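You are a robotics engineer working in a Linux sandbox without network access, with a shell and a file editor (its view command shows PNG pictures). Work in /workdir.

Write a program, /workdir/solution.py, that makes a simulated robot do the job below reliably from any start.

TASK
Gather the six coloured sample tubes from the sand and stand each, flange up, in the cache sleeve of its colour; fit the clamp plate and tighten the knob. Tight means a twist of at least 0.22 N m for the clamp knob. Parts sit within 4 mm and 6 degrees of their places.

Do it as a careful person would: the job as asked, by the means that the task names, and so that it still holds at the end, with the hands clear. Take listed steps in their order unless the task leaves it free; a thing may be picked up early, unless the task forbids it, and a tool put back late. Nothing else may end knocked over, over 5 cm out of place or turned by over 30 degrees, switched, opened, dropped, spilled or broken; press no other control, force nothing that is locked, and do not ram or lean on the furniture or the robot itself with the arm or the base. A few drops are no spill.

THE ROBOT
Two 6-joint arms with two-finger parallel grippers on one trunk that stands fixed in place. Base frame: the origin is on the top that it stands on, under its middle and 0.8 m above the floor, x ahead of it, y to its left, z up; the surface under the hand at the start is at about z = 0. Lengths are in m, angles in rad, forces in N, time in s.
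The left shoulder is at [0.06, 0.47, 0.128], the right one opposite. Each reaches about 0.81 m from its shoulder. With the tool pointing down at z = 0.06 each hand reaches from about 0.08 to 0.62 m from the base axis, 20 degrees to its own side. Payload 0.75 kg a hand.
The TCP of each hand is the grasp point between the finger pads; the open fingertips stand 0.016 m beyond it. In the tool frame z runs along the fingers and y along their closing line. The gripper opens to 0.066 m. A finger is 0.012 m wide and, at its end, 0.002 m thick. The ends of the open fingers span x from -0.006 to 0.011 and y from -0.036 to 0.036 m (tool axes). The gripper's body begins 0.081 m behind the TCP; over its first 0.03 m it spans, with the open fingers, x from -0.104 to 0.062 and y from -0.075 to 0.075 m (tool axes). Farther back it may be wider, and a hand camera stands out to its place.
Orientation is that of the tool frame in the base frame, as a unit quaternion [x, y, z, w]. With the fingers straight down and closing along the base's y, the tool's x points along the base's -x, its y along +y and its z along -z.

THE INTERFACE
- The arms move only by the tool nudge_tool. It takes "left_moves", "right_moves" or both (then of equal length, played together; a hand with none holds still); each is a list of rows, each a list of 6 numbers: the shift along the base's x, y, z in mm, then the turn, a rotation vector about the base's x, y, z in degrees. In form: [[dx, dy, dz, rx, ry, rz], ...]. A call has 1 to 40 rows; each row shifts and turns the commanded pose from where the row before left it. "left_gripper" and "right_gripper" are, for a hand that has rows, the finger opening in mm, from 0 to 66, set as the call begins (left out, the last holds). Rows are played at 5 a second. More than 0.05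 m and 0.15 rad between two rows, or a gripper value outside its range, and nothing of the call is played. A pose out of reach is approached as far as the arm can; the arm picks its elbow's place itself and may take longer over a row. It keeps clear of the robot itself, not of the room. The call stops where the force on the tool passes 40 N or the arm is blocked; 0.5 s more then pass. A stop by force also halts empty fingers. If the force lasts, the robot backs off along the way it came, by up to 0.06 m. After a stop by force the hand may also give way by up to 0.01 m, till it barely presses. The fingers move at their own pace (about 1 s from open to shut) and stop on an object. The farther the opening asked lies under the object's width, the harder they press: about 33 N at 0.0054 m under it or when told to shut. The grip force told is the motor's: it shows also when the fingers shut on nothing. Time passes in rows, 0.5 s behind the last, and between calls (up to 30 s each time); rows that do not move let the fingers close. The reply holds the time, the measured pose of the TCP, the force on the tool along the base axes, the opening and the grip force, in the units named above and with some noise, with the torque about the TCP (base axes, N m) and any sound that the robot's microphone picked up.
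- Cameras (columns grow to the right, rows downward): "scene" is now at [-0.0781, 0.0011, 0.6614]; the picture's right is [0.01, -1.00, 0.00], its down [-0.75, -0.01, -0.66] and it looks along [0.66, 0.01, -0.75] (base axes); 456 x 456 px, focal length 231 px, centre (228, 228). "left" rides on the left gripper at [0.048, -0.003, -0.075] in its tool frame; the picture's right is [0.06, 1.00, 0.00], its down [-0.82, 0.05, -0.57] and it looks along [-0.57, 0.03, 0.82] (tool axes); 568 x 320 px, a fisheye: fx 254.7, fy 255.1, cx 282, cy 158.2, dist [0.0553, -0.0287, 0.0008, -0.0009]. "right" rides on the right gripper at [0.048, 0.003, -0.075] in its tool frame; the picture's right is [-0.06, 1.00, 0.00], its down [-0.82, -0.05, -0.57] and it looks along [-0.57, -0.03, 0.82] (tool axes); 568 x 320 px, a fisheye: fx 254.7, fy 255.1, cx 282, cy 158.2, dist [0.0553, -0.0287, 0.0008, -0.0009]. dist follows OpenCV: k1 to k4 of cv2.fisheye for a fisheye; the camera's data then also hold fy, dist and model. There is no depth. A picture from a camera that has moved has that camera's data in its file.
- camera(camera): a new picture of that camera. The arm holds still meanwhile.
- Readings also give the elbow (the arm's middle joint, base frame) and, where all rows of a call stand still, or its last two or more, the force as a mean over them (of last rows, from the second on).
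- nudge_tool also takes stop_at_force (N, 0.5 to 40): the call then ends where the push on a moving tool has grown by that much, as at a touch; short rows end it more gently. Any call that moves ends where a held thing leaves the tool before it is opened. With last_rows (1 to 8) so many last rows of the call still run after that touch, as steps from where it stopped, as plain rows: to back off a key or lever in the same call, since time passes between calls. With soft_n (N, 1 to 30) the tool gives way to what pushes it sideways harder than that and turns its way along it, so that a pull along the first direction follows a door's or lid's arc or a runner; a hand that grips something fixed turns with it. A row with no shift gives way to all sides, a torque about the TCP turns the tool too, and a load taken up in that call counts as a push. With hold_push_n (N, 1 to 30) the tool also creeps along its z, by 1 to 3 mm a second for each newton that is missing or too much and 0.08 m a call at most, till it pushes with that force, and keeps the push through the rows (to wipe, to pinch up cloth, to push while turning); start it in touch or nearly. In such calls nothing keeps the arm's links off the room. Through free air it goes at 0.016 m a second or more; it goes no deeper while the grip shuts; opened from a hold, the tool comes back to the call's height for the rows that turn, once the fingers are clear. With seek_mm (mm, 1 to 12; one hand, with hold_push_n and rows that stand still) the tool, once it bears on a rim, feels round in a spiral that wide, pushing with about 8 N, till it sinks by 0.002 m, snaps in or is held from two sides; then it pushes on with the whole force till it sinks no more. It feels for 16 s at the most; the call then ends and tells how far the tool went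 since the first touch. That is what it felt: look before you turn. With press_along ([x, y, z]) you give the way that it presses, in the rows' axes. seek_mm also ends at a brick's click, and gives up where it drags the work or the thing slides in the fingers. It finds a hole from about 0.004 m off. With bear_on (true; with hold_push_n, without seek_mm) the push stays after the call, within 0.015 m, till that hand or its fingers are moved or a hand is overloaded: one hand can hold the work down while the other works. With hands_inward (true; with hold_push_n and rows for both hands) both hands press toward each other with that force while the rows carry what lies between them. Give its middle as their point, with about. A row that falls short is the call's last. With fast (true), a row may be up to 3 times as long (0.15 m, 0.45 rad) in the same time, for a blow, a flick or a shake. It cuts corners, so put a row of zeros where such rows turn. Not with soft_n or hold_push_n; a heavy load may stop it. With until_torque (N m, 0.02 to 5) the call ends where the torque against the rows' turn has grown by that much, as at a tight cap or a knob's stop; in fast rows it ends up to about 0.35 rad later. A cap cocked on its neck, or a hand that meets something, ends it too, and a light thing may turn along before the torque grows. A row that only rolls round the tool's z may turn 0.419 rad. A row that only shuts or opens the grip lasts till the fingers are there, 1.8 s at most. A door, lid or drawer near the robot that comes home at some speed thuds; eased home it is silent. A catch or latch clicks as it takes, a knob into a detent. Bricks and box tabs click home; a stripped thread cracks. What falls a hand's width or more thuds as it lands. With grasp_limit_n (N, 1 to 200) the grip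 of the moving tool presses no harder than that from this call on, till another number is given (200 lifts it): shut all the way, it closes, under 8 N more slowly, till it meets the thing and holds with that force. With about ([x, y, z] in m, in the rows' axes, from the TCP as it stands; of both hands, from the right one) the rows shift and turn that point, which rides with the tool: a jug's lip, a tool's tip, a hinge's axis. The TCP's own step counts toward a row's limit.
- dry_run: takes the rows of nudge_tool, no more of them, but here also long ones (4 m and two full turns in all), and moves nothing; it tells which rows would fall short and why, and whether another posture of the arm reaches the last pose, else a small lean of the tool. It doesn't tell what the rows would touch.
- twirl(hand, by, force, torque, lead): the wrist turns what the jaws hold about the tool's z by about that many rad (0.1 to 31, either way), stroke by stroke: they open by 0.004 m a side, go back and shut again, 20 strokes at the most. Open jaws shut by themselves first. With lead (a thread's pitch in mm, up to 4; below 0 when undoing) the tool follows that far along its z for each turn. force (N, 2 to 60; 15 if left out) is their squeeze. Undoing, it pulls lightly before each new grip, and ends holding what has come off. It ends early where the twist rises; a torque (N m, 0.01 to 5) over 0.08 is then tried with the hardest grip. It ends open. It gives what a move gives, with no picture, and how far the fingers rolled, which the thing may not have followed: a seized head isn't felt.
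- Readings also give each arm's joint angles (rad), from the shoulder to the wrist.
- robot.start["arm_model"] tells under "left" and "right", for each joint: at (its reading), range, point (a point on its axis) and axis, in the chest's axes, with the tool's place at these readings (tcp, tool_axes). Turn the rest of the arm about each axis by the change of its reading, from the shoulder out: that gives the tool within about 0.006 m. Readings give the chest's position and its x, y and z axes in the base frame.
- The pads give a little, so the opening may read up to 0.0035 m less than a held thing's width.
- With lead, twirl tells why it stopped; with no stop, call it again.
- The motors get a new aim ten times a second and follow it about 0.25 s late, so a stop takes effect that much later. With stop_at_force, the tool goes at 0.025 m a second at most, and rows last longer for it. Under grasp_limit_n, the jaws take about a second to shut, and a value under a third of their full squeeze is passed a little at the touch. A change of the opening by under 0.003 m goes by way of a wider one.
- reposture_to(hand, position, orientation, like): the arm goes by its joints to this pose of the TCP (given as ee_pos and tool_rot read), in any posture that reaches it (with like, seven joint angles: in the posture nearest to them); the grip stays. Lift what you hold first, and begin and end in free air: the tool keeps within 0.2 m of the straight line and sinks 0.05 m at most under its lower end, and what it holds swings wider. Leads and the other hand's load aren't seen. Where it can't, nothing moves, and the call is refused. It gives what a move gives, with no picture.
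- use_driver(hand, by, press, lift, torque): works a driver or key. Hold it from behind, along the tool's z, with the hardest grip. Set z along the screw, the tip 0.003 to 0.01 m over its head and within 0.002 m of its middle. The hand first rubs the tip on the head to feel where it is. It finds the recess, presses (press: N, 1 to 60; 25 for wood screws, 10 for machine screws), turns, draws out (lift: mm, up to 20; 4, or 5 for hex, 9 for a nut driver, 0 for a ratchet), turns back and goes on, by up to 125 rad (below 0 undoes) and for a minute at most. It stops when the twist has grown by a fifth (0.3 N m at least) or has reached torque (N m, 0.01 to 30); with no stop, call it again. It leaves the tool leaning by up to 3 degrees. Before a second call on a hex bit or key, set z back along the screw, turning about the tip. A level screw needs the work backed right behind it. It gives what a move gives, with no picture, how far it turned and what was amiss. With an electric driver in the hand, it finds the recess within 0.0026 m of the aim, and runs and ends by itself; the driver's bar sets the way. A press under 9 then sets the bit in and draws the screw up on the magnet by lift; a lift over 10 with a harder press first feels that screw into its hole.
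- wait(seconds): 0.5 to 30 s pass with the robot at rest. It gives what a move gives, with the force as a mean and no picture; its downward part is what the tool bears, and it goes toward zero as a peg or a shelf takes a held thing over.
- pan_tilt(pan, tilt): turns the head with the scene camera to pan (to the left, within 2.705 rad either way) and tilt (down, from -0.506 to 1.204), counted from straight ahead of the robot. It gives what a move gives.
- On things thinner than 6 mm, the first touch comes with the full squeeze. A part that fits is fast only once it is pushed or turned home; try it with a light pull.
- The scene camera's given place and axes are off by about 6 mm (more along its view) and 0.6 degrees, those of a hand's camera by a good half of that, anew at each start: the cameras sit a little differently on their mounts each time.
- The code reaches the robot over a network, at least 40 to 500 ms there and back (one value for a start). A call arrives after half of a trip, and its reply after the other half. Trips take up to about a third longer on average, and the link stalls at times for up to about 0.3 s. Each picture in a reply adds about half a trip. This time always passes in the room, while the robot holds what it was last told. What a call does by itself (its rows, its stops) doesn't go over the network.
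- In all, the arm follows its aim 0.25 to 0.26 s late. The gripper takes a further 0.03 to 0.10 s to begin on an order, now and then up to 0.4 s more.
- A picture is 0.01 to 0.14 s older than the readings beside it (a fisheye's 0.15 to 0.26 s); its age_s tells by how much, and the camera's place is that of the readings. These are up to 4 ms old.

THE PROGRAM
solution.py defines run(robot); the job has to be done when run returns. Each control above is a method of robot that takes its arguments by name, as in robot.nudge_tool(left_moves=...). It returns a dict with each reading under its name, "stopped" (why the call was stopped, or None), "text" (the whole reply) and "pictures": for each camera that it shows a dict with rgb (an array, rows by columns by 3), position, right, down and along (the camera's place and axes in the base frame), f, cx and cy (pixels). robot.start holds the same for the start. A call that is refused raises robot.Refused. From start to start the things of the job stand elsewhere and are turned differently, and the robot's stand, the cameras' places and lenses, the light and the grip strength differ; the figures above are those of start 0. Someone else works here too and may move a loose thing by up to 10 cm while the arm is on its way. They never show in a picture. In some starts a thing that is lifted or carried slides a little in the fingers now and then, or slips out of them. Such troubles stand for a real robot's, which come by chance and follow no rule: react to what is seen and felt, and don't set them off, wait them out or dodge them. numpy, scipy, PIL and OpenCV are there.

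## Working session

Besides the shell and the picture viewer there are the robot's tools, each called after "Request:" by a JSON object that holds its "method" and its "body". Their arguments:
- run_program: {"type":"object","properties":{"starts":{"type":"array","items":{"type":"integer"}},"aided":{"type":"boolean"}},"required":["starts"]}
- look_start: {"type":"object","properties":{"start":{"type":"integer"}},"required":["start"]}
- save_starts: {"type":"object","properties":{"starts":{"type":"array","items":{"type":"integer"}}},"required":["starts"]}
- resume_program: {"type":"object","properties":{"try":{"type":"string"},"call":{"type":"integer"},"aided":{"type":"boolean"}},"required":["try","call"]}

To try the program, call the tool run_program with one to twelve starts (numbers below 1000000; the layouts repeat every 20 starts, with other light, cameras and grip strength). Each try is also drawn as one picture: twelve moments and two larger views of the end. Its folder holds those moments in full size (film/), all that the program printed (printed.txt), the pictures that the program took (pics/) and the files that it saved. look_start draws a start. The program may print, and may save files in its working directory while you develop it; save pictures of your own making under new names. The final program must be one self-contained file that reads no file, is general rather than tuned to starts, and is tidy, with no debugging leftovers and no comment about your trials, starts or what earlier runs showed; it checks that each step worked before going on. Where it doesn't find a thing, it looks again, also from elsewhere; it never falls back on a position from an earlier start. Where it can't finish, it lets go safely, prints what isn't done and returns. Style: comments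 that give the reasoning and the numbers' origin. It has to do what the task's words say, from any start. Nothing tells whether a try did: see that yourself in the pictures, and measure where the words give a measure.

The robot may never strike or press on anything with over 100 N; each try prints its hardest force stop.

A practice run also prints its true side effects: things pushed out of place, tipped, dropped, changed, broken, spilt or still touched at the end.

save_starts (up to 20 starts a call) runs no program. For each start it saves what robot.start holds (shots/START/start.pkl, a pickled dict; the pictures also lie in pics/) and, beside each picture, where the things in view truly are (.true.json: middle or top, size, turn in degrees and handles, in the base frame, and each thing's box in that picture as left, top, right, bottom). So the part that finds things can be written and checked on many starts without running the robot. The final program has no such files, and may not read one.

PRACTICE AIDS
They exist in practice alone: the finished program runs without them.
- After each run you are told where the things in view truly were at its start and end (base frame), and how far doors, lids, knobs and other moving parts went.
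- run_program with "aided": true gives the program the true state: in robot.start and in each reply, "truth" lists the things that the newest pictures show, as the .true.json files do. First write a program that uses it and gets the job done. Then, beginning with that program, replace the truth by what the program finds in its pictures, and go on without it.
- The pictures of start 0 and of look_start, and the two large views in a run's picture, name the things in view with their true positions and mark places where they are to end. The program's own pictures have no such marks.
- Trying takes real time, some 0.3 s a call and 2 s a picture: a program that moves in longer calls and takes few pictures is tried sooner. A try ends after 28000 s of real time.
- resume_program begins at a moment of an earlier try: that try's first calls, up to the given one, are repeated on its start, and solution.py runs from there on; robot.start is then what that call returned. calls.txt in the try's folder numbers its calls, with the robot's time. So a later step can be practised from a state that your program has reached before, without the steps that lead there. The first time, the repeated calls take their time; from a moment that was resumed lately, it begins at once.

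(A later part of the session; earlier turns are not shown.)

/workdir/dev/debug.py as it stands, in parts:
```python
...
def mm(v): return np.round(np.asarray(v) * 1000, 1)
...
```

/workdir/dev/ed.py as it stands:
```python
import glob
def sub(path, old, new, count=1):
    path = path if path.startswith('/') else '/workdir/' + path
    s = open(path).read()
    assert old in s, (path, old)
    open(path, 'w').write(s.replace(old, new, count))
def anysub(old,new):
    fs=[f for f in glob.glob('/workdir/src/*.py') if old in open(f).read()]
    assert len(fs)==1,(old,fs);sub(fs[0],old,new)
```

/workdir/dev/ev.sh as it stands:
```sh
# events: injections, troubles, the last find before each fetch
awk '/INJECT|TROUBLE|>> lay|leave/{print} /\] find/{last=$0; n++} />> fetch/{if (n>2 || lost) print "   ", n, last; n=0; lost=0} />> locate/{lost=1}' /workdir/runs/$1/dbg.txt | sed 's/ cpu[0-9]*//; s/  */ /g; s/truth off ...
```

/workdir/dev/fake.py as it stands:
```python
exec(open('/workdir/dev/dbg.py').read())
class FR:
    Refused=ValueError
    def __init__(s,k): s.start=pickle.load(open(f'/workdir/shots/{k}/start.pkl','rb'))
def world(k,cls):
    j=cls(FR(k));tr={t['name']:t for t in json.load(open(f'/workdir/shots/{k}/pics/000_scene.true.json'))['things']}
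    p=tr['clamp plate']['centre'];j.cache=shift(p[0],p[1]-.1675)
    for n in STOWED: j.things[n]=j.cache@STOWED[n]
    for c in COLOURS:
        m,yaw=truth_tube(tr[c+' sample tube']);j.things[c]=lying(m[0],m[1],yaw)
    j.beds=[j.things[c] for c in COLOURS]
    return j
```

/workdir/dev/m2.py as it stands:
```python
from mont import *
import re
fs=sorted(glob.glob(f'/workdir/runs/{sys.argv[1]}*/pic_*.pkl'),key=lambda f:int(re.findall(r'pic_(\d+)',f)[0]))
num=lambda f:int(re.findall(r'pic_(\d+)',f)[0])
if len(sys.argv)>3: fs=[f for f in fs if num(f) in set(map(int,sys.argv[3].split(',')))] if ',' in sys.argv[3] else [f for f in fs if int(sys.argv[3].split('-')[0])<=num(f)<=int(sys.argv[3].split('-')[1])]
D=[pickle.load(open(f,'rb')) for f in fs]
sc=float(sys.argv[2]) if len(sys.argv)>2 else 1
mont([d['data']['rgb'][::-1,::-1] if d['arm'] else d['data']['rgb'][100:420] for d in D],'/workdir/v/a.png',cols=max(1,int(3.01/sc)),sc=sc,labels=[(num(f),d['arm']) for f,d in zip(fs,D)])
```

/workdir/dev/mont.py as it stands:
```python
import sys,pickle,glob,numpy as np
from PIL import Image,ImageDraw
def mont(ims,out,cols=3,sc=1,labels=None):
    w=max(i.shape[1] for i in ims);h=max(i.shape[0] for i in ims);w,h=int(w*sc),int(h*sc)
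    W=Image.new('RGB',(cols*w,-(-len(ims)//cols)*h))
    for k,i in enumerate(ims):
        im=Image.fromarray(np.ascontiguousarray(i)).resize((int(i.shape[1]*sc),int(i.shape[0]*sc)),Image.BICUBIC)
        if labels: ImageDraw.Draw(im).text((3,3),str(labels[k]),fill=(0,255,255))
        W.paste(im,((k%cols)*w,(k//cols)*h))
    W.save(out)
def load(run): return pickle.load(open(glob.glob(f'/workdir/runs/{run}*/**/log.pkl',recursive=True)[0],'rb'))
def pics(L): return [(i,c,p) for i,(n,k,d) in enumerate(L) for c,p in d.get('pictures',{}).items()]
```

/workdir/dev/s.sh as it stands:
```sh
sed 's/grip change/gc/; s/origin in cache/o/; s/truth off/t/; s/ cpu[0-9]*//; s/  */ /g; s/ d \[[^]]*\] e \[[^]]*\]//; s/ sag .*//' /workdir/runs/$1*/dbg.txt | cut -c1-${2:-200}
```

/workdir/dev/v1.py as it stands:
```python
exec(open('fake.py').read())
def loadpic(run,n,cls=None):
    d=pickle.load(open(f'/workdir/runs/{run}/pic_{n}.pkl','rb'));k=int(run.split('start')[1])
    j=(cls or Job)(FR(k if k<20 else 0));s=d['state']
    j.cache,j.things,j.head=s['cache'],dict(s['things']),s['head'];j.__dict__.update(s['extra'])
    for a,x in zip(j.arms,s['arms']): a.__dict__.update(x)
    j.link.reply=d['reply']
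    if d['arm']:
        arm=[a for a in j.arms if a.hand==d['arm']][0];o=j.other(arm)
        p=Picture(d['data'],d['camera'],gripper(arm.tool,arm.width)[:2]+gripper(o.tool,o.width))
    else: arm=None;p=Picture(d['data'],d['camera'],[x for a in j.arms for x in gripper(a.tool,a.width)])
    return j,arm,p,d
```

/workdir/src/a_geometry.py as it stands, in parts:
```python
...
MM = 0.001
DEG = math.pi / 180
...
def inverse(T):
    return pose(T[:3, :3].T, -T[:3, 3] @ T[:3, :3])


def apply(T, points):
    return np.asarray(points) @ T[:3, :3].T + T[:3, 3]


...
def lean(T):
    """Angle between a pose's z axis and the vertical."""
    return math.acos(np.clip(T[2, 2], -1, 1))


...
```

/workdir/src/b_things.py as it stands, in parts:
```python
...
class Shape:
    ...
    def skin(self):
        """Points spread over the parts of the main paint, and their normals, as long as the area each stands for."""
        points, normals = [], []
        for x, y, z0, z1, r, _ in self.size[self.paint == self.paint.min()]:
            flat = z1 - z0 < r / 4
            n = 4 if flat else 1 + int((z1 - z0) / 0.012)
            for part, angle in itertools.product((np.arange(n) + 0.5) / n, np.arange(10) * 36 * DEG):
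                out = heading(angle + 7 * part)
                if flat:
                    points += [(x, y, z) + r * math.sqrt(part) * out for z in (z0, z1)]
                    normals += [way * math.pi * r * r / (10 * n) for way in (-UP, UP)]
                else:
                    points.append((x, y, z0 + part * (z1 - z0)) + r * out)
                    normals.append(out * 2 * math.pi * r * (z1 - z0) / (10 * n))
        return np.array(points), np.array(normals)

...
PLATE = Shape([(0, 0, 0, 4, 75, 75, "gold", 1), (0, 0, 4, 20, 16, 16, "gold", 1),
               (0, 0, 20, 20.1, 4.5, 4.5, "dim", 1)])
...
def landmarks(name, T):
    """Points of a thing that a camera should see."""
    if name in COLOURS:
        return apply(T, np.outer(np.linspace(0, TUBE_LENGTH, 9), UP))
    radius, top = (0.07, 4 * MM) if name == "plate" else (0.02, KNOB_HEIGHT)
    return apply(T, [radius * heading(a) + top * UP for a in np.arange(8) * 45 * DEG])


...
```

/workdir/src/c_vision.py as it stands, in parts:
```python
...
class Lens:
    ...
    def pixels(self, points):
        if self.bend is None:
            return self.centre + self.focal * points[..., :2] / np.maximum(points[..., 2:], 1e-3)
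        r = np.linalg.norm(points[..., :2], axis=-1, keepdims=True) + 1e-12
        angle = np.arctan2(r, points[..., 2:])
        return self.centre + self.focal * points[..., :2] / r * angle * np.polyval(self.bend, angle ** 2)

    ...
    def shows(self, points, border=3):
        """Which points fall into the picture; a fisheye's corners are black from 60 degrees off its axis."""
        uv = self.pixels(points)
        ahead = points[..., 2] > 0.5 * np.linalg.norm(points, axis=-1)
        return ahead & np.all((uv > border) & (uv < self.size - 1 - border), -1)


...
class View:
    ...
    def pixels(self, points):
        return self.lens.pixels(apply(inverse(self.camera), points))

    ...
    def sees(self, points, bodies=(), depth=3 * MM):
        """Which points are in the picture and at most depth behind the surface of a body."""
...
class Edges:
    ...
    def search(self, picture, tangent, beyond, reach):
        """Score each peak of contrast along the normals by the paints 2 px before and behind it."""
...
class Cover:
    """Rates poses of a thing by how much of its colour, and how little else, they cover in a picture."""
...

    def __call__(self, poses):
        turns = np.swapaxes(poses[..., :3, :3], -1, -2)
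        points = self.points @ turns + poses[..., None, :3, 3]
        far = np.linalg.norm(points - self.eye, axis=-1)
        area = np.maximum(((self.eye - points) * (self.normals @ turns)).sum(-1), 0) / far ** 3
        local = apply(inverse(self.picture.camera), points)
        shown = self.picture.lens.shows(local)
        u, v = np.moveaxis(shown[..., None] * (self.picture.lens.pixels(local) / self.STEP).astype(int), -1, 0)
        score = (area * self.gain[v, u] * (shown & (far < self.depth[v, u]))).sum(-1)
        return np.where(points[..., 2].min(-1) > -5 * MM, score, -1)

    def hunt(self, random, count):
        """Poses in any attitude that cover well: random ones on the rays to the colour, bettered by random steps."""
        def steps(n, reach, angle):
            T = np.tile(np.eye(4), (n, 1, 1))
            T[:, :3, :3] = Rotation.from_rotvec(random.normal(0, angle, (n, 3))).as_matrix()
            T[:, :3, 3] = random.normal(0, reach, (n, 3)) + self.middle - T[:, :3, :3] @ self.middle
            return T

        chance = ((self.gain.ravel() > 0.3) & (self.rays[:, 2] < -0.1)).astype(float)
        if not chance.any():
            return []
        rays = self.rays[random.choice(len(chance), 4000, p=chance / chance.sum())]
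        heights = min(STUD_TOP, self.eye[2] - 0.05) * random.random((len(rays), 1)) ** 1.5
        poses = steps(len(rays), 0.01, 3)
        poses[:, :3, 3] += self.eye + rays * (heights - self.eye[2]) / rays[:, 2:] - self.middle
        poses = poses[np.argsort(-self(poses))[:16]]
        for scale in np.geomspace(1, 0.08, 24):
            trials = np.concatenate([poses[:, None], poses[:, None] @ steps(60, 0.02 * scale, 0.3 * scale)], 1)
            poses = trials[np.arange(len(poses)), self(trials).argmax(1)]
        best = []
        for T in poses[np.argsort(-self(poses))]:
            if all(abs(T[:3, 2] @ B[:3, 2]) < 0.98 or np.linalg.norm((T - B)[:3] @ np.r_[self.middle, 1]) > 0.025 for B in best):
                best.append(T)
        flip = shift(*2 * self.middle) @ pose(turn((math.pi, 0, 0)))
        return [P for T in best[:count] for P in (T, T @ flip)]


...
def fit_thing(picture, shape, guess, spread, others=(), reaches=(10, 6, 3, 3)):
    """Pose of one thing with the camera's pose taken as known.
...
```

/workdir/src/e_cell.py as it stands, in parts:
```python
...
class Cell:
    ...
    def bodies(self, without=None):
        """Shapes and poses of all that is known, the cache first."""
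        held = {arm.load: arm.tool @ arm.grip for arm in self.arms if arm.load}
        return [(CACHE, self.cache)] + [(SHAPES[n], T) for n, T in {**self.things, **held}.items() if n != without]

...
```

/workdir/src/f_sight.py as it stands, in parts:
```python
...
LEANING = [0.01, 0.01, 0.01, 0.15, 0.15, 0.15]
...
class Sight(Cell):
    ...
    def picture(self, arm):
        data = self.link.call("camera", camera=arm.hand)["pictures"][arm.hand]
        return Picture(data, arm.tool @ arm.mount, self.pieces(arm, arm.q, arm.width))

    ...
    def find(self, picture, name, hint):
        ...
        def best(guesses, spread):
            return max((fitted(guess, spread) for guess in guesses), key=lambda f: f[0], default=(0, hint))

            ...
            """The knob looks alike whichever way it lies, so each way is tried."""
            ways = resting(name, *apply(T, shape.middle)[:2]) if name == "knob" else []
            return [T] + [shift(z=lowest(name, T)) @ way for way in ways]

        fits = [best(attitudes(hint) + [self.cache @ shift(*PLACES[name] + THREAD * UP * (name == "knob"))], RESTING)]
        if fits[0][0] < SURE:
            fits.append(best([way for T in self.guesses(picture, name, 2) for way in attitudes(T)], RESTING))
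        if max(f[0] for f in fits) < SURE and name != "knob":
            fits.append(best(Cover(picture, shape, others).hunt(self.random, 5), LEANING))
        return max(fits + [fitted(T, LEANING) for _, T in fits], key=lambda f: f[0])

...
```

```bash
cd /workdir/dev; cat > s1.py <<'E'
import pickle,glob,numpy as np,sys,re
n=0
for f in sorted(glob.glob('/workdir/runs/*/log.pkl')):
    L=pickle.load(open(f,'rb'));run=f.split('/')[-2]
    if run<'011': continue
    st={h:None for h in('left','right')};carries=0;out=[]
    for i,(name,k,r) in enumerate(L):
        if 'left_grip_width' not in r: continue
        for h in st:
            g=k.get(h+'_gripper');w=r[h+'_grip_width'];p=np.array(r[h+'_ee_pos'])
            if g==0 and w>.015 and p[2]<.1: st[h]=(r['clock'],p,w);carries+=1
            elif g: st[h]=None
            elif st[h] and (w<.012 or 'left the tool' in str(r['stopped'])):
                out.append(f"call {i+1} w0 {st[h][2]:.3f} dt {r['clock']-st[h][0]:.1f} dz {p[2]-st[h][1][2]:.3f} dxy {np.linalg.norm((p-st[h][1])[:2]):.3f} {str(r['stopped'])[:18]}");st[h]=None
    if carries: print(run,carries,out)
E
python s1.py
cat > s2.py <<'E'
import pickle,glob,numpy as np,sys,re
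for run in sys.argv[1:]:
    L=pickle.load(open(f'/workdir/runs/{run}/log.pkl','rb'));K=[];print(run)
    for i,(name,k,r) in enumerate(L):
        now=[t for t in r.get('truth') or [] if re.search('crumb|pebble|stone',t['name'])]
        for t in now:
            c=np.array(t['centre']);m=[x for x in K if x['size']==t['size'] and x['name']==t['name']]
            if m:
                x=min(m,key=lambda x:np.linalg.norm(c-x['centre']));d=np.linalg.norm(c-x['centre']);a=abs((t['yaw']-x['yaw']+180)%360-180)
                if d<.012 or len(m)==1 and d<.08:
                    if d>.004 or a>15 or abs(t['tilt']-x['tilt'])>15: print('  ',x['i'],i+1,t['name'],x['centre'],t['centre'],'turn',a,x['tilt'],t['tilt'],t['size'])
                    x.update(t,i=i+1);continue
            K.append(dict(t,i=i+1))
E
python s2.py 023_start0 023_start1 023_start3 023_start9 | head -40
```

```text
011_start6 28 []
012_start7 2 []
012_start8 2 []
013_start10 7 []
013_start11 9 ['call 107 w0 0.028 dt 12.3 dz 0.105 dxy 0.214 stopped in row 16 ', 'call 205 w0 0.027 dt 3.1 dz 0.060 dxy 0.001 stopped in row 12 ']
013_start3 8 []
013_start4 7 []
014_start3 2 []
015_start3 1 ['call 10 w0 0.031 dt 9.3 dz 0.162 dxy 0.039 stopped in row 10 ']
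016_start3 2 []
019_start3 2 []
022_start10 9 []
022_start4 9 []
022_start6 9 []
023_start0 13 []
023_start1 13 ['call 56 w0 0.027 dt 3.3 dz 0.058 dxy 0.003 stopped in row 12 ', 'call 73 w0 0.027 dt 9.8 dz 0.145 dxy 0.107 stopped in row 10 ', 'call 133 w0 0.026 dt 2.7 dz 0.057 dxy 0.004 stopped in row 11 ']
023_start12 13 ['call 199 w0 0.028 dt 21.7 dz 0.024 dxy 0.312 stopped in row 9 (']
023_start2 10 []
023_start3 9 ['call 174 w0 0.027 dt 2.3 dz 0.053 dxy 0.003 stopped in row 9 (']
023_start5 14 []
023_start7 6 []
023_start9 11 []
023_start0
   1 1 crust crumb [0.316, 0.143, 0.004] [0.353, 0.211, 0.004] turn 54.0 0 0 [0.011, 0.009, 0.007]
   4 4 crust crumb [0.295, 0.336, 0.004] [0.316, 0.312, 0.004] turn 30.0 0 0 [0.014, 0.012, 0.007]
   4 5 crust crumb [0.316, 0.312, 0.004] [0.295, 0.336, 0.004] turn 30.0 0 0 [0.014, 0.012, 0.007]
   1 6 crust crumb [0.353, 0.211, 0.004] [0.316, 0.143, 0.004] turn 54.0 0 0 [0.011, 0.009, 0.007]
   6 6 crust crumb [0.316, 0.143, 0.004] [0.353, 0.211, 0.004] turn 54.0 0 0 [0.011, 0.009, 0.007]
   6 7 crust crumb [0.353, 0.211, 0.004] [0.316, 0.143, 0.004] turn 54.0 0 0 [0.011, 0.009, 0.007]
   7 7 crust crumb [0.316, 0.143, 0.004] [0.353, 0.211, 0.004] turn 54.0 0 0 [0.011, 0.009, 0.007]
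   7 10 crust crumb [0.353, 0.211, 0.004] [0.316, 0.143, 0.004] turn 54.0 0 0 [0.011, 0.009, 0.007]
   11 12 crust crumb [0.316, 0.143, 0.004] [0.353, 0.211, 0.004] turn 54.0 0 0 [0.011, 0.009, 0.007]
   12 12 crust crumb [0.353, 0.211, 0.004] [0.316, 0.143, 0.004] turn 54.0 0 0 [0.011, 0.009, 0.007]
   12 13 crust crumb [0.316, 0.143, 0.004] [0.353, 0.211, 0.004] turn 54.0 0 0 [0.011, 0.009, 0.007]
   13 13 crust crumb [0.353, 0.211, 0.004] [0.316, 0.143, 0.004] turn 54.0 0 0 [0.011, 0.009, 0.007]
   16 16 crust crumb [0.316, 0.143, 0.004] [0.353, 0.211, 0.004] turn 54.0 0 0 [0.011, 0.009, 0.007]
   16 17 crust crumb [0.353, 0.211, 0.004] [0.316, 0.143, 0.004] turn 54.0 0 0 [0.011, 0.009, 0.007]
   17 17 crust crumb [0.316, 0.143, 0.004] [0.353, 0.211, 0.004] turn 54.0 0 0 [0.011, 0.009, 0.007]
   18 18 crust crumb [0.295, 0.336, 0.004] [0.316, 0.312, 0.004] turn 30.0 0 0 [0.014, 0.012, 0.007]
   23 23 crust crumb [0.314, -0.188, 0.003] [0.255, -0.191, 0.004] turn 153.0 0 0 [0.013, 0.009, 0.007]
   23 24 crust crumb [0.255, -0.191, 0.004] [0.314, -0.188, 0.003] turn 153.0 0 0 [0.013, 0.009, 0.007]
   18 31 crust crumb [0.316, 0.312, 0.004] [0.295, 0.336, 0.004] turn 30.0 0 0 [0.014, 0.012, 0.007]
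   17 39 crust crumb [0.353, 0.211, 0.004] [0.316, 0.143, 0.004] turn 54.0 0 0 [0.011, 0.009, 0.007]
   40 40 crust crumb [0.316, 0.143, 0.004] [0.353, 0.211, 0.004] turn 54.0 0 0 [0.011, 0.009, 0.007]
   40 41 crust crumb [0.353, 0.211, 0.004] [0.316, 0.143, 0.004] turn 54.0 0 0 [0.011, 0.009, 0.007]
   41 41 crust crumb [0.316, 0.143, 0.004] [0.353, 0.211, 0.004] turn 54.0 0 0 [0.011, 0.009, 0.007]
   41 42 crust crumb [0.353, 0.211, 0.004] [0.316, 0.143, 0.004] turn 54.0 0 0 [0.011, 0.009, 0.007]
   42 42 crust crumb [0.316, 0.143, 0.004] [0.353, 0.211, 0.004] turn 54.0 0 0 [0.011, 0.009, 0.007]
   42 48 crust crumb [0.353, 0.211, 0.004] [0.316, 0.143, 0.004] turn 54.0 0 0 [0.011, 0.009, 0.007]
   49 49 crust crumb [0.316, 0.143, 0.004] [0.353, 0.211, 0.004] turn 54.0 0 0 [0.011, 0.009, 0.007]
   49 50 crust crumb [0.353, 0.211, 0.004] [0.316, 0.143, 0.004] turn 54.0 0 0 [0.011, 0.009, 0.007]
   58 58 crust crumb [0.316, 0.143, 0.004] [0.353, 0.211, 0.004] turn 54.0 0 0 [0.011, 0.009, 0.007]
   58 59 crust crumb [0.353, 0.211, 0.004] [0.316, 0.143, 0.004] turn 54.0 0 0 [0.011, 0.009, 0.007]
   32 69 crust crumb [0.295, 0.336, 0.004] [0.316, 0.312, 0.004] turn 30.0 0 0 [0.014, 0.012, 0.007]
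   74 75 crust crumb [0.316, 0.143, 0.004] [0.353, 0.211, 0.004] turn 54.0 0 0 [0.011, 0.009, 0.007]
   75 75 crust crumb [0.353, 0.211, 0.004] [0.316, 0.143, 0.004] turn 54.0 0 0 [0.011, 0.009, 0.007]
   78 89 crust crumb [0.316, 0.143, 0.004] [0.353, 0.211, 0.004] turn 54.0 0 0 [0.011, 0.009, 0.007]
   102 108 crust crumb [0.353, 0.211, 0.004] [0.316, 0.143, 0.004] turn 54.0 0 0 [0.011, 0.009, 0.007]
   109 109 crust crumb [0.316, 0.143, 0.004] [0.353, 0.211, 0.004] turn 54.0 0 0 [0.011, 0.009, 0.007]
   109 110 crust crumb [0.353, 0.211, 0.004] [0.316, 0.143, 0.004] turn 54.0 0 0 [0.011, 0.009, 0.007]
   110 110 crust crumb [0.316, 0.143, 0.004] [0.353, 0.211, 0.004] turn 54.0 0 0 [0.011, 0.009, 0.007]
   110 111 crust crumb [0.353, 0.211, 0.004] [0.316, 0.143, 0.004] turn 54.0 0 0 [0.011, 0.009, 0.007]Traceback (most recent call last):
  File "/workdir/dev/s2.py", line 11, in <module>
    if d>.004 or a>15 or abs(t['tilt']-x['tilt'])>15: print('  ',x['i'],i+1,t['name'],x['centre'],t['centre'],'turn',a,x['tilt'],t['tilt'],t['size'])
                                                      ~~~~~^^^^^^^^^^^^^^^^^^^^^^^^^^^^^^^^^^^^^^^^^^^^^^^^^^^^^^^^^^^^^^^^^^^^^^^^^^^^^^^^^^^^^^^^^^
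BrokenPipeError: [Errno 32] Broken pipe
```

```bash
cd /workdir/dev; cat > s2.py <<'E'
import pickle,glob,numpy as np,sys,re
def seen(run):
    L=pickle.load(open(f'/workdir/runs/{run}/log.pkl','rb'))
    p=[t['centre'] for _,_,r in L[:3] for t in r.get('truth') or [] if t['name']=='red sample tube'][0]
    for i,(name,k,r) in enumerate(L):
        for t in r.get('truth') or []:
            if re.search('crumb|pebble|stone',t['name']): yield i+1,t,np.array(t['centre'])-p,np.array(p)
ref={}
for run in ('022_start4','022_start6','022_start10','023_start2','023_start12','013_start3','013_start4'):
    for i,t,c,p in seen(run): ref[(t['name'],tuple(t['size']),tuple((c/.01).round()))]=(t,c)
for run in sys.argv[1:]:
    print(run);told=[];last={}
    for i,t,c,p in seen(run):
        m=[(np.linalg.norm(c-x),u,x) for u,x in ref.values() if u['size']==t['size']]
        if not m: continue
        d,u,x=min(m,key=lambda e:e[0]);a=abs((t['yaw']-u['yaw']+180)%360-180);key=tuple((x/.02).round())
        if d>.004 or a>15 or abs(t['tilt']-u['tilt'])>15:
            if all(np.linalg.norm(c-y)>.004 for y in told):
                told.append(c);print('  calls',last.get(key),i,t['name'],(x+p).round(3),'->',t['centre'],'turn',a,'tilt',u['tilt'],t['tilt'],t['size'])
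        else: last[key]=i
E
python s2.py 023_start0 023_start1 023_start3 023_start9 023_start5 023_start7| head -40
```

```text
023_start0
  calls 106 163 crust crumb [ 0.511 -0.088  0.004] -> [0.659, -0.187, 0.004] turn 57.0 tilt 0 0 [0.011, 0.008, 0.007]
  calls 216 298 pebble [0.516 0.289 0.006] -> [0.539, 0.316, 0.006] turn 61.0 tilt 0 4 [0.015, 0.013, 0.011]
  calls 189 298 crust crumb [0.604 0.192 0.004] -> [0.578, 0.291, 0.003] turn 101.0 tilt 0 95 [0.013, 0.008, 0.008]
  calls 169 312 crust crumb [0.632 0.19  0.004] -> [0.664, 0.197, 0.004] turn 132.0 tilt 0 0 [0.015, 0.011, 0.008]
023_start1
  calls 72 73 crust crumb [0.259 0.182 0.004] -> [0.264, 0.183, 0.003] turn 1.0 tilt 0 28 [0.012, 0.01, 0.007]
  calls 72 73 crust crumb [0.272 0.22  0.003] -> [0.251, 0.234, 0.002] turn 15.0 tilt 0 154 [0.013, 0.011, 0.007]
  calls 71 80 crust crumb [0.266 0.093 0.004] -> [0.252, 0.103, 0.003] turn 127.0 tilt 0 58 [0.011, 0.009, 0.007]
  calls 132 133 crust crumb [ 0.219 -0.213  0.004] -> [0.229, -0.215, 0.004] turn 32.0 tilt 0 0 [0.013, 0.011, 0.008]
  calls 196 197 crust crumb [0.303 0.233 0.002] -> [0.303, 0.231, 0.003] turn 5.0 tilt 60 33 [0.01, 0.007, 0.007]
  calls 72 214 crust crumb [0.259 0.182 0.004] -> [0.216, 0.237, 0.003] turn 55.0 tilt 0 28 [0.012, 0.01, 0.007]
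  calls 294 295 crust crumb [ 0.254 -0.129  0.004] -> [0.309, -0.087, 0.003] turn 33.0 tilt 0 167 [0.013, 0.011, 0.007]
023_start3
  calls 22 119 pebble [ 0.539 -0.096  0.009] -> [0.544, -0.112, 0.004] turn 51.0 tilt 0 84 [0.014, 0.011, 0.018]
  calls 22 120 crust crumb [ 0.541 -0.121  0.003] -> [0.54, -0.127, 0.003] turn 126.0 tilt 0 0 [0.009, 0.007, 0.005]
  calls 121 122 crust crumb [ 0.511 -0.088  0.004] -> [0.659, -0.187, 0.004] turn 57.0 tilt 0 0 [0.011, 0.008, 0.007]
  calls None 279 crust crumb [ 0.643 -0.088  0.004] -> [0.645, -0.083, 0.003] turn 26.0 tilt 0 73 [0.013, 0.008, 0.008]
  calls 323 327 crust crumb [0.432 0.209 0.004] -> [0.743, 0.075, 0.004] turn 4.0 tilt 0 0 [0.014, 0.012, 0.007]
  calls None 328 crust crumb [0.587 0.343 0.003] -> [0.762, 0.218, 0.003] turn 20.0 tilt 0 0 [0.011, 0.008, 0.006]
023_start9
  calls 57 59 crust crumb [ 0.461 -0.138  0.004] -> [0.609, -0.237, 0.004] turn 57.0 tilt 0 0 [0.011, 0.008, 0.007]
  calls 168 173 crust crumb [ 0.327 -0.21   0.003] -> [0.334, -0.227, 0.003] turn 96.0 tilt 0 35 [0.01, 0.009, 0.006]
  calls 127 181 crust crumb [ 0.219 -0.213  0.004] -> [0.216, -0.217, 0.003] turn 0.0 tilt 0 55 [0.013, 0.011, 0.008]
023_start5
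  calls 239 252 crust crumb [ 0.511 -0.138  0.004] -> [0.659, -0.237, 0.004] turn 57.0 tilt 0 0 [0.011, 0.008, 0.007]
  calls 425 442 crust crumb [ 0.304 -0.129  0.004] -> [0.352, -0.127, 0.003] turn 123.0 tilt 0 122 [0.013, 0.011, 0.007]
023_start7
  calls 105 105 crust crumb [ 0.461 -0.138  0.004] -> [0.609, -0.237, 0.004] turn 57.0 tilt 0 0 [0.011, 0.008, 0.007]
  calls 201 203 crust crumb [ 0.479 -0.084  0.003] -> [0.667, -0.224, 0.003] turn 33.0 tilt 0 23 [0.011, 0.008, 0.006]
  calls 119 203 crust crumb [0.489 0.115 0.004] -> [0.703, -0.174, 0.004] turn 30.0 tilt 0 0 [0.012, 0.009, 0.008]
```

```bash
cd /workdir; bash dev/s.sh 023_start9 175 | awk -F'[][ ]' '$2>=351 && $2<=386' | grep -v checkpoint | sed 's/ w [0-9.]* F/ F/; s/ M \[.*//; s/tilt.*yaw [-0-9.]*//' | cut -c1-150; cd dev; python m2.py 023_start9 0.8 302,304,325,358,362,369,371,378,381
```

```text
[351 1326s] find 351 knob 0.44 at [175. 447. 20.] lean 90 t [-202.6 429.6 -221.2]  47 [(0.44, 48), (0.43, 93), (0.43, 79), (0.43, 22)]
[351 1326s] TROUBLE the knob is not where it was
[352 1337s] follow left to [380. 320. 67.] mm [ 1. -0.6 0.7] F [-1.6 1.6 0.5]
[353 1342s] follow left to [250. 330. 300.] mm [-2.3 2.2 0.2] F [-2.5 1.2 -4.8]
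[355 1351s] follow right to [ 531. -193. 205.] mm [ 0.4 0.6 -5.2] F [5. 2. 1.3]
[356 1351s] follow_cache 3.1 [([0.68], [32.0]), ([0.68], [32.0]), ([0.73], [272.0])]
[356 1351s] >> locate ['knob']
[357 1356s] TEXT ["left hand out of reach, approached as far as the arm can: row 10 (row 10: the arm would meet the robot's body; short by 0.005 m and
[357 1356s] follow left to [180. 411. 87.] mm [ 6.6 -5.3 8.2] F [ 3.9 -1.8 1.2]
[358 1356s] find 358 knob 0.51 at [271. 485. 20.] lean 90 t [-106.6 468.4 -220.8]  47 [(0.51, 85), (0.51, 84), (0.46, 86), (0.46, 71)]
[359 1374s] follow left to [214. 374. 93.] mm [ 2. -1.1 0.5] F [-0.7 0.9 -3.4]
[360 1374s] find 360 knob 0.47 at [273. 486. 20.] lean 90 t [-105. 468.9 -220.9]  47 [(0.49, 69), (0.47, 66), (0.46, 78), (0.45, 71)]
[361 1385s] follow left to [110. 412. 164.] mm [ 2.9 -2.1 1.2] F [0.7 0.6 0. ]
[362 1385s] find 362 knob 0.56 at [269. 489. 20.] lean 90 t [-109.4 471.8 -220.9]  47 [(0.56, 52), (0.55, 68), (0.54, 54), (0.52, 57)]
[362 1385s] >> fetch ['knob']
[362 1385s] >> take ['left', 'knob']
[363 1395s] STOPPED nudge_tool stopped in row 16 (left hand): the force on the tool passed its limit at 47 N (the readings are from after the stop); t
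[363 1395s] follow left to [274. 433. 67.] mm [-35.9 -28.4 38.7] F [-2.4 -2. 3. ]
[363 1395s] TROUBLE the left arm did not get there: stopped in row 16 (left hand): the force on the tool passed its limit at 47 N (the readings are fr
[365 1400s] follow left to [250. 330. 300.] mm [-3.8 0.4 -5. ] F [-0.8 1.8 -3.2]
[366 1406s] follow right to [ 250. -330. 300.] mm [-2.4 -0.8 3.1] F [-0.2 -1.2 0.2]
[368 1415s] follow left to [405. 155. 195.] mm [ 0.6 2.8 -4.6] F [-0.4 1.2 -1.2]
[369 1415s] follow_cache 0.0 [([0.68], [31.0]), ([0.69], [31.0]), ([0.65], [263.0])]
[369 1415s] >> fetch ['knob']
[369 1415s] >> take ['left', 'knob']
[370 1421s] follow left to [274. 437. 71.] mm [ 11.9 -25. -3.7] F [ 15.4 -19.9 -9.4]
[371 1421s] find 371 knob 0.45 at [264. 491. 20.] lean 90 t [-114.4 473.8 -220.8]  47 [(0.45, 60), (0.42, 50), (0.38, 42), (0.37, 60)]
[371 1421s] TROUBLE the knob is not where it was
[372 1431s] follow left to [274. 437. 71.] mm [ 11.8 -24.5 -0.8] F [ 17.4 -24.5 -11.3]
[373 1435s] follow left to [250. 330. 300.] mm [-4.1 6.5 -1.4] F [-0.8 0.2 -1.4]
[375 1442s] follow right to [ 372. -238. 170.] mm [ 0.1 0.3 -1.8] F [-1.5 0.4 -1.1]
[376 1442s] follow_cache 0.0 [([0.68], [31.0]), ([0.69], [31.0]), ([0.71], [260.0])]
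[376 1442s] >> locate ['knob']
[377 1450s] follow left to [337. 378. 201.] mm [-0.8 0.7 -3. ] F [ 0. -0.4 -2. ]
[378 1450s] find 378 knob 0.44 at [301. 530. 12.] lean 180 t [ -77.4 513.5 -229.1]  47 [(0.48, 29), (0.44, 51), (0.44, 28), (0.43, 54)]
[379 1460s] follow left to [301. 362. 150.] mm [0.9 1.1 1.6] F [ 0.2 0.7 -0.8]
[380 1460s] find 380 knob 0.43 at [279. 541. 20.] lean 90 t [ -98.7 523.6 -221. ]  47 [(0.43, 59), (0.43, 57), (0.43, 56), (0.43, 53)]
[381 1475s] follow left to [250. 330. 300.] mm [-1.8 0.8 0. ] F [-1.3 0.2 0. ]
[382 1479s] follow right to [ 250. -330. 300.] mm [-0.5 -0.4 1.3] F [-0.4 -0.7 -0.6]
[384 1485s] TEXT ["right hand out of reach, approached as far as the arm can: row 13 (row 13: the arm would meet the robot's body; short by 0.011 m an
[384 1485s] follow right to [ 113. -421. 105.] mm [15.3 15.1 18.9] F [1.1 2.3 2.5]
[384 1485s] TROUBLE the right arm did not get there: None
[385 1485s] TROUBLE reposture_to was refused: it found no way there; nothing moved
[386 1485s] TROUBLE reposture_to was refused: it found no way there; nothing moved
```

View /workdir/runs/023_start9/film.png

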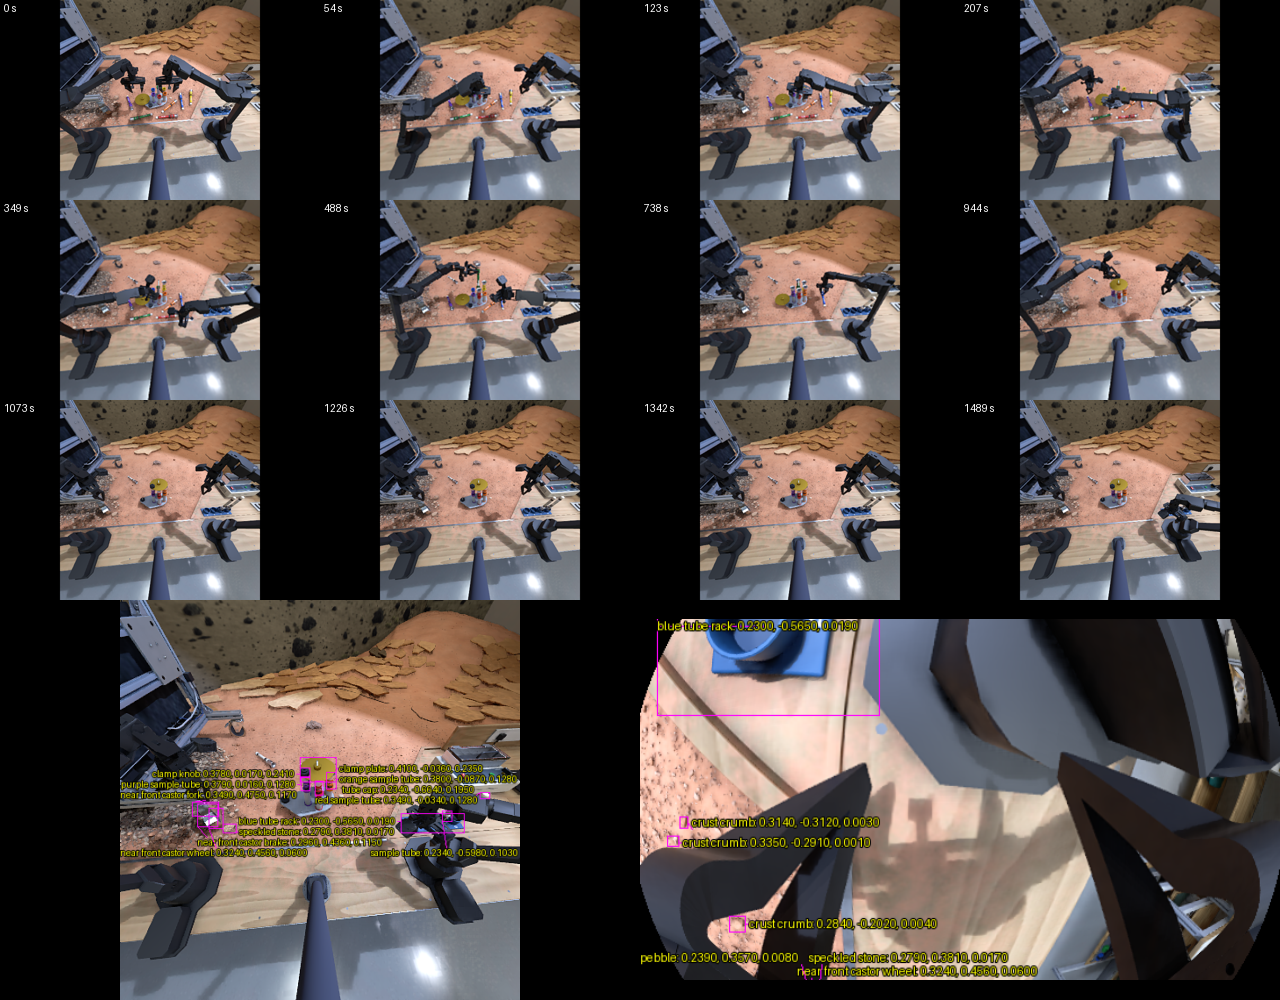

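```bash
cd /workdir; f() { grep "\] find" runs/$1/dbg.txt | awk -F'[][ ]' -v a=$2 -v b=$3 '$2>=a && $2<=b' | sed 's/ cpu[0-9]*//; s/  */ /g; s/truth off.*yaw [-0-9.]*//; s/^[^f]*find//' | cut -c1-90; }; f 023_start0 292 334; echo; f 023_start5 362 396 | head -6; echo; f 023_start2 250 270; cd dev; python - <<'E'
exec(open('v1.py').read())
ims=[];lab=[]
for run,n in (('023_start0',296),('023_start0',323),('023_start5',366),('023_start5',396),('023_start2',254),('023_start2',256)):
    fs=sorted(int(f.split('_')[-1][:-4]) for f in glob.glob(f'/workdir/runs/{run}/pic_*.pkl'));n=min(f for f in fs if f>=n+(2 if n in(296,366,254) else 0))
    j,arm,p,d=loadpic(run,n);ims.append(d['data']['rgb'][::-1,::-1] if arm else d['data']['rgb'][100:420]);lab.append((run[-2:],n))
mont(ims,'/workdir/v/a.png',cols=3,sc=.85,labels=lab)
E
```

```text
 298 plate 0.28 at [541. 161. 10.] lean 0  11 [(0.39, 50), (0.28, 37), (0.14, 18), (0.13, 
 303 plate 0.38 at [512. 193. 40.] lean 1  12 [(0.41, 59), (0.41, 49), (0.38, 54), (0.38, 
 305 plate 0.39 at [529. 185. 40.] lean 0  12 [(0.39, 72), (0.39, 70), (0.39, 66), (0.39, 
 307 plate 0 at [458. 14. 235.] lean 0  13 [(0.59, 20), (0.53, 25), (0.52, 23), (0.52, 18)
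 309 plate 0 at [250. 150. 10.] lean 0  6 [(0.28, 17), (0.11, 8), (0.08, 13), (0.08, 13)]
 311 plate 0.61 at [560. 191. 23.] lean 12  16 [(0.66, 70), (0.66, 70), (0.65, 58), (0.64,
 313 plate 0.32 at [555. 195. 24.] lean 12  16 [(0.34, 60), (0.32, 59), (0.24, 41), (0.2, 
 315 plate 0 at [580. 150. 10.] lean 0  5 [(0.16, 29), (0.12, 22), (0.1, 12), (0.09, 11)]
 317 plate 0 at [ 250. -150. 10.] lean 0  4 [(0.09, 14), (0.09, 14), (0.09, 14), (0.08, 14
 319 plate 0 at [ 420. -150. 10.] lean 0  4 [(0.15, 6), (0.13, 23), (0.13, 23), (0.1, 18)]
 321 plate 0.53 at [559. 176. 14.] lean 168  16 [(0.58, 41), (0.56, 41), (0.56, 40), (0.55
 323 plate 0.71 at [552. 194. 14.] lean 168  3 [(0.71, 102), (0.71, 100), (0.24, 30)]
 334 plate 0.79 at [551. 193. 13.] lean 168  2 [(0.79, 106), (0.79, 106)]

 368 plate 0.36 at [404. 144. 10.] lean 1  6 [(0.39, 71), (0.37, 63), (0.36, 66), (0.31, 5
 372 plate 0.35 at [457. 189. 10.] lean 0  4 [(0.47, 75), (0.35, 55), (0.16, 26), (0.14, 2
 374 plate 0 at [457. -34. 235.] lean 0  4 [(0.11, 18), (0.11, 18), (0.11, 15), (0.11, 15)
 376 plate 0 at [250. 150. 10.] lean 0  9 [(0.25, 17), (0.24, 27), (0.24, 16), (0.23, 25)]
 378 plate 0.22 at [452. 194. 42.] lean 149  14 [(0.27, 43), (0.24, 58), (0.23, 42), (0.23
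 380 plate 0 at [580. 150. 10.] lean 0  9 [(0.23, 21), (0.19, 21), (0.18, 19), (0.14, 13)]

 257 knob 0.51 at [395. -23. 20.] lean 90  80 [(0.63, 119), (0.63, 119), (0.56, 20), (0.56
 259 knob 0.5 at [484. -17. 50.] lean 90  66 [(0.51, 35), (0.51, 18), (0.5, 34), (0.5, 21)
 261 knob 0.52 at [422. -39. 49.] lean 90  67 [(0.61, 30), (0.58, 27), (0.58, 25), (0.57, 
 266 knob 0.39 at [ 157. -458. 31.] lean 95  47 [(0.44, 71), (0.38, 80), (0.38, 55), (0.37
 268 knob 0.57 at [330. 501. 20.] lean 90  77 [(0.65, 27), (0.61, 47), (0.57, 44), (0.56, 
 270 knob 0.56 at [328. 506. 20.] lean 90  47 [(0.56, 94), (0.55, 95), (0.54, 52), (0.54, 
```

View /workdir/v/a.png

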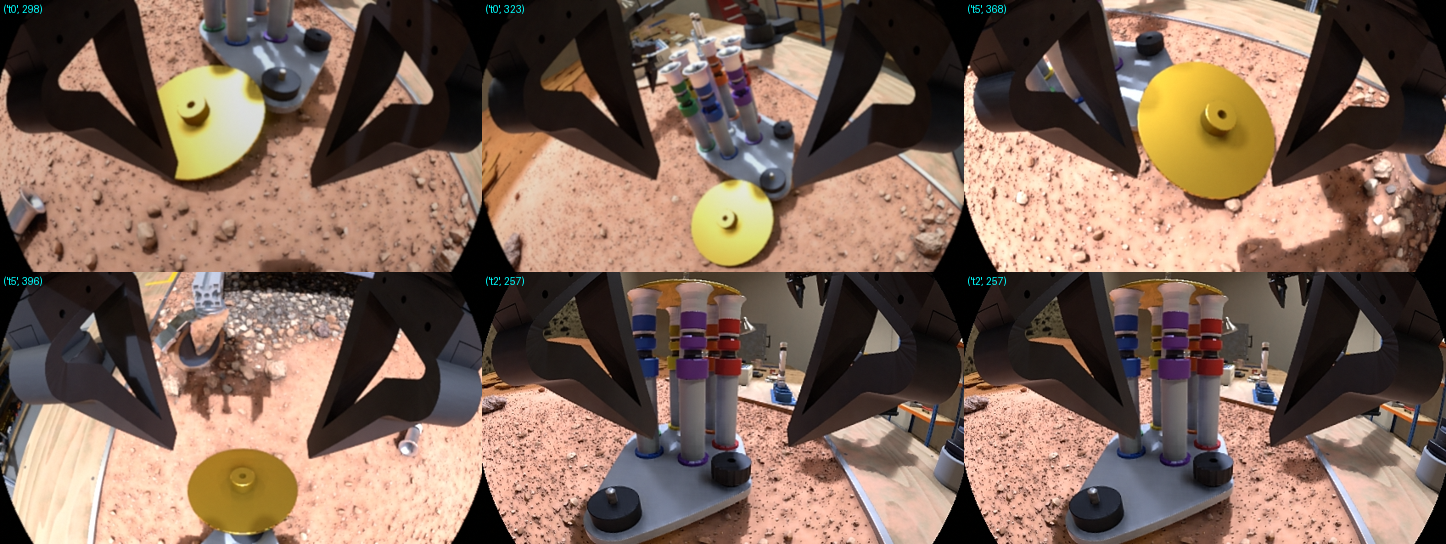

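```bash
cd /workdir/dev; cat > v20.py <<'E'
exec(open('v1.py').read())
for run,n in (('023_start0',298),('023_start0',303),('023_start0',313),('023_start0',323),('023_start5',368),('023_start5',372),('023_start5',378)):
    j,arm,p,d=loadpic(run,n);o=j.bodies('plate');C=Cover(p,PLATE,o);t=d['truth']['clamp plate']
    H=C.hunt(j.random,5);print(run,n,t['centre'],t['tilt'])
    for T in H[:6]:
        f=fit_thing(p,PLATE,T,LEANING,o,(8,5,3,3));f2=fit_thing(p,PLATE,T,LEANING,o,(16,10,6,3,3))
        print('   ',(apply(T,PLATE.middle)*1000).round(),round(lean(T)/DEG),'cover %.3f'%C(T[None])[0],'sees',p.sees(landmarks('plate',T),o).mean(),'share %.2f %.2f'%(f.share[0],f2.share[0]),round(lean(f2.bodies[0][1])/DEG))
E
python v20.py | cut -c1-100
```

```text
023_start0 298 [0.557, 0.195, 0.026] 12
    [536. 342. 170.] 96 cover 101.092 sees 0.375 share 0.12 0.11 97
    [536. 342. 170.] 84 cover -0.458 sees 0.25 share 0.08 0.08 82
    [560. 343. 185.] 94 cover 18.028 sees 0.125 share 0.09 0.07 94
    [560. 343. 185.] 86 cover -0.899 sees 0.375 share 0.09 0.10 86
    [548. 293. 192.] 128 cover 9.397 sees 0.125 share 0.08 0.09 128
    [548. 293. 192.] 52 cover -0.471 sees 0.125 share 0.08 0.11 52
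023_start0 303 [0.557, 0.195, 0.026] 12
    [440. 245. 123.] 110 cover 99.307 sees 0.25 share 0.09 0.09 109
    [440. 245. 123.] 70 cover -0.848 sees 0.25 share 0.10 0.14 69
    [421. 211. 131.] 85 cover 47.802 sees 0.25 share 0.08 0.08 86
    [421. 211. 131.] 95 cover -0.236 sees 0.25 share 0.09 0.09 94
    [427. 251. 131.] 78 cover 47.515 sees 0.125 share 0.07 0.10 76
    [427. 251. 131.] 102 cover -0.131 sees 0.125 share 0.09 0.17 102
023_start0 313 [0.557, 0.195, 0.026] 12
    [630. 353. 110.] 98 cover 215.720 sees 0.375 share 0.08 0.09 100
    [630. 353. 110.] 82 cover -0.503 sees 0.375 share 0.11 0.09 80
    [589. 330. 114.] 94 cover 3.661 sees 0.25 share 0.10 0.10 93
    [589. 330. 114.] 86 cover -0.468 sees 0.25 share 0.12 0.14 87
    [599. 295. 119.] 64 cover 0.280 sees 0.625 share 0.11 0.11 63
    [599. 295. 119.] 116 cover -0.261 sees 0.375 share 0.08 0.13 116
023_start0 323 [0.557, 0.195, 0.026] 12
    [547. 319. 201.] 85 cover 0.040 sees 0.5 share 0.15 0.18 89
    [547. 319. 201.] 95 cover -0.005 sees 0.5 share 0.11 0.13 94
    [565. 299. 168.] 124 cover 0.039 sees 0.625 share 0.20 0.24 125
    [565. 299. 168.] 56 cover 0.004 sees 0.625 share 0.14 0.18 52
    [566. 260.  85.] 115 cover 0.037 sees 0.75 share 0.29 0.41 112
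    [566. 260.  85.] 65 cover 0.010 sees 0.75 share 0.28 0.32 52
023_start5 368 [0.456, 0.193, 0.04] 25
    [551. 272. 173.] 103 cover 130.886 sees 0.25 share 0.16 0.16 104
    [551. 272. 173.] 77 cover -0.182 sees 0.25 share 0.09 0.11 77
    [573. 200. 161.] 81 cover 43.686 sees 0.125 share 0.12 0.11 81
    [573. 200. 161.] 99 cover -0.173 sees 0.125 share 0.13 0.17 95
    [531. 244. 190.] 114 cover 32.891 sees 0.125 share 0.08 0.08 115
    [531. 244. 190.] 66 cover -0.325 sees 0.125 share 0.13 0.16 68
023_start5 372 [0.456, 0.193, 0.04] 25
    [371. 262. 165.] 149 cover 1301.091 sees 0.25 share 0.17 0.17 148
    [371. 262. 165.] 31 cover -0.713 sees 0.25 share 0.13 0.17 25
    [342. 197. 148.] 63 cover 419.133 sees 0.125 share 0.18 0.10 63
    [342. 197. 148.] 117 cover -0.063 sees 0.125 share 0.13 0.15 119
    [400. 204. 170.] 143 cover 190.021 sees 0.0 share 0.13 0.14 141
    [400. 204. 170.] 37 cover -0.345 sees 0.125 share 0.10 0.13 39
023_start5 378 [0.456, 0.193, 0.04] 25
    [263.  74. 121.] 104 cover 31.056 sees 0.0 share 0.00 0.00 104
    [263.  74. 121.] 76 cover -0.597 sees 0.125 share 0.01 0.01 76
    [245.  80. 116.] 121 cover 17.108 sees 0.0 share 0.00 0.00 121
    [245.  80. 116.] 59 cover -1.087 sees 0.0 share 0.06 0.07 59
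    [252.  78. 101.] 70 cover 4.960 sees 0.125 share 0.14 0.14 69
    [252.  78. 101.] 110 cover -0.064 sees 0.125 share 0.14 0.15 107
```

```bash
cd /workdir/dev; python - <<'E'
from ed import *
anysub('''    def __call__(self, poses):
        turns = np.swapaxes(poses[..., :3, :3], -1, -2)
        points = self.points @ turns + poses[..., None, :3, 3]
        far = np.linalg.norm(points - self.eye, axis=-1)
        area = np.maximum(((self.eye - points) * (self.normals @ turns)).sum(-1), 0) / far ** 3
        local = apply(inverse(self.picture.camera), points)
        shown = self.picture.lens.shows(local)
        u, v = np.moveaxis(shown[..., None] * (self.picture.lens.pixels(local) / self.STEP).astype(int), -1, 0)
        score = (area * self.gain[v, u] * (shown & (far < self.depth[v, u]))).sum(-1)
        return np.where(points[..., 2].min(-1) > -5 * MM, score, -1)

    def hunt(self, random, count):
        """Poses in any attitude that cover well: random ones on the rays to the colour, bettered by random steps."""
''','''    def __call__(self, poses, post=None):
        """The rating of each pose; with the post's place given, the thing has to be at rest."""
        turns = np.swapaxes(poses[..., :3, :3], -1, -2)
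        points = self.points @ turns + poses[..., None, :3, 3]
        far = np.linalg.norm(points - self.eye, axis=-1)
        area = np.maximum(((self.eye - points) * (self.normals @ turns)).sum(-1), 0) / far ** 3
        local = apply(inverse(self.picture.camera), points)
        shown = self.picture.lens.shows(local)
        u, v = np.moveaxis(shown[..., None] * (self.picture.lens.pixels(local) / self.STEP).astype(int), -1, 0)
        score = (area * np.where(shown & (far < self.depth[v, u]), self.gain[v, u], 0)).sum(-1)
        if post is None:
            return score
        # Only the sleeves and the post bear a thing up by more than 50 mm. A pose closer to the camera covers
        # the same colour with its rest out of sight, so all area costs a little.
        low, aside = points[..., 2].min(-1), np.linalg.norm(points[..., :2] - post[:2], axis=-1).min(-1)
        rests = (low > -5 * MM) & ((low < 0.05) | (aside < 0.07)) & (far.min(-1) > 0.08)
        return np.where(rests, score - 0.15 * area.sum(-1), -9)

    def hunt(self, random, post, count):
        """Poses in any attitude that cover well: random ones on the rays to the colour, bettered by random steps."""
''')
anysub('''        poses = poses[np.argsort(-self(poses))[:16]]
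''','''        poses = poses[np.argsort(-self(poses, post))[:16]]
''')
anysub('self(trials).argmax(1)]','self(trials, post).argmax(1)]')
anysub('''        for T in poses[np.argsort(-self(poses))]:
            if all(abs(T[:3, 2] @ B[:3, 2]) < 0.98 or np.linalg.norm((T - B)[:3] @ np.r_[self.middle, 1]) > 0.025 for B in best):
                best.append(T)
''','''        for T in poses[np.argsort(-self(poses, post))]:
            if all(abs(T[:3, 2] @ B[:3, 2]) < 0.98
                   or np.linalg.norm(apply(T, self.middle) - apply(B, self.middle)) > 0.025 for B in best):
                best.append(T)
''')
anysub('n = 4 if flat else','n = 8 if flat else')
anysub('.hunt(self.random, 5)','.hunt(self.random, self.cache[:3, 3], 5)')
E
sed -i 's/C.hunt(j.random,5)/[T for T in C.hunt(j.random,j.cache[:3,3],5) if T[2,2]>0]/; s/H\[:6\]/H[:3]/' v20.py; python v20.py | cut -c1-100
```

```text
023_start0 298 [0.557, 0.195, 0.026] 12
    [563. 229.  70.] 76 cover 0.027 sees 0.5 share 0.19 0.28 81
    [571. 221.  71.] 89 cover 0.028 sees 0.75 share 0.19 0.25 96
    [561. 262.  84.] 76 cover 0.008 sees 1.0 share 0.13 0.13 76
023_start0 303 [0.557, 0.195, 0.026] 12
    [551. 194.  28.] 13 cover 0.124 sees 0.875 share 0.72 0.72 12
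023_start0 313 [0.557, 0.195, 0.026] 12
    [572. 226.  46.] 41 cover -0.011 sees 1.0 share 0.16 0.19 42
    [585. 244.  70.] 53 cover -0.029 sees 1.0 share 0.08 0.15 55
    [490. 188.  38.] 33 cover 0.001 sees 0.875 share 0.30 0.33 33
023_start0 323 [0.557, 0.195, 0.026] 12
    [554. 256.  63.] 61 cover 0.032 sees 0.75 share 0.34 0.35 64
    [569. 262.  65.] 69 cover 0.019 sees 0.625 share 0.26 0.42 70
    [576. 265.  73.] 72 cover 0.018 sees 0.5 share 0.19 0.36 79
023_start5 368 [0.456, 0.193, 0.04] 25
    [455. 192.  44.] 22 cover 0.189 sees 1.0 share 0.80 0.79 25
023_start5 372 [0.456, 0.193, 0.04] 25
    [454. 198.  40.] 27 cover 0.210 sees 0.875 share 0.81 0.81 25
    [454. 191.  37.] 17 cover 0.202 sees 0.75 share 0.82 0.82 25
023_start5 378 [0.456, 0.193, 0.04] 25
    [441. 186.  47.] 39 cover 0.002 sees 1.0 share 0.23 0.20 45
    [407. 161.  66.] 53 cover 0.006 sees 1.0 share 0.20 0.19 51
    [1523.  159.   46.] 17 cover 0.000 sees 0.0 share 0.00 0.00 17
```

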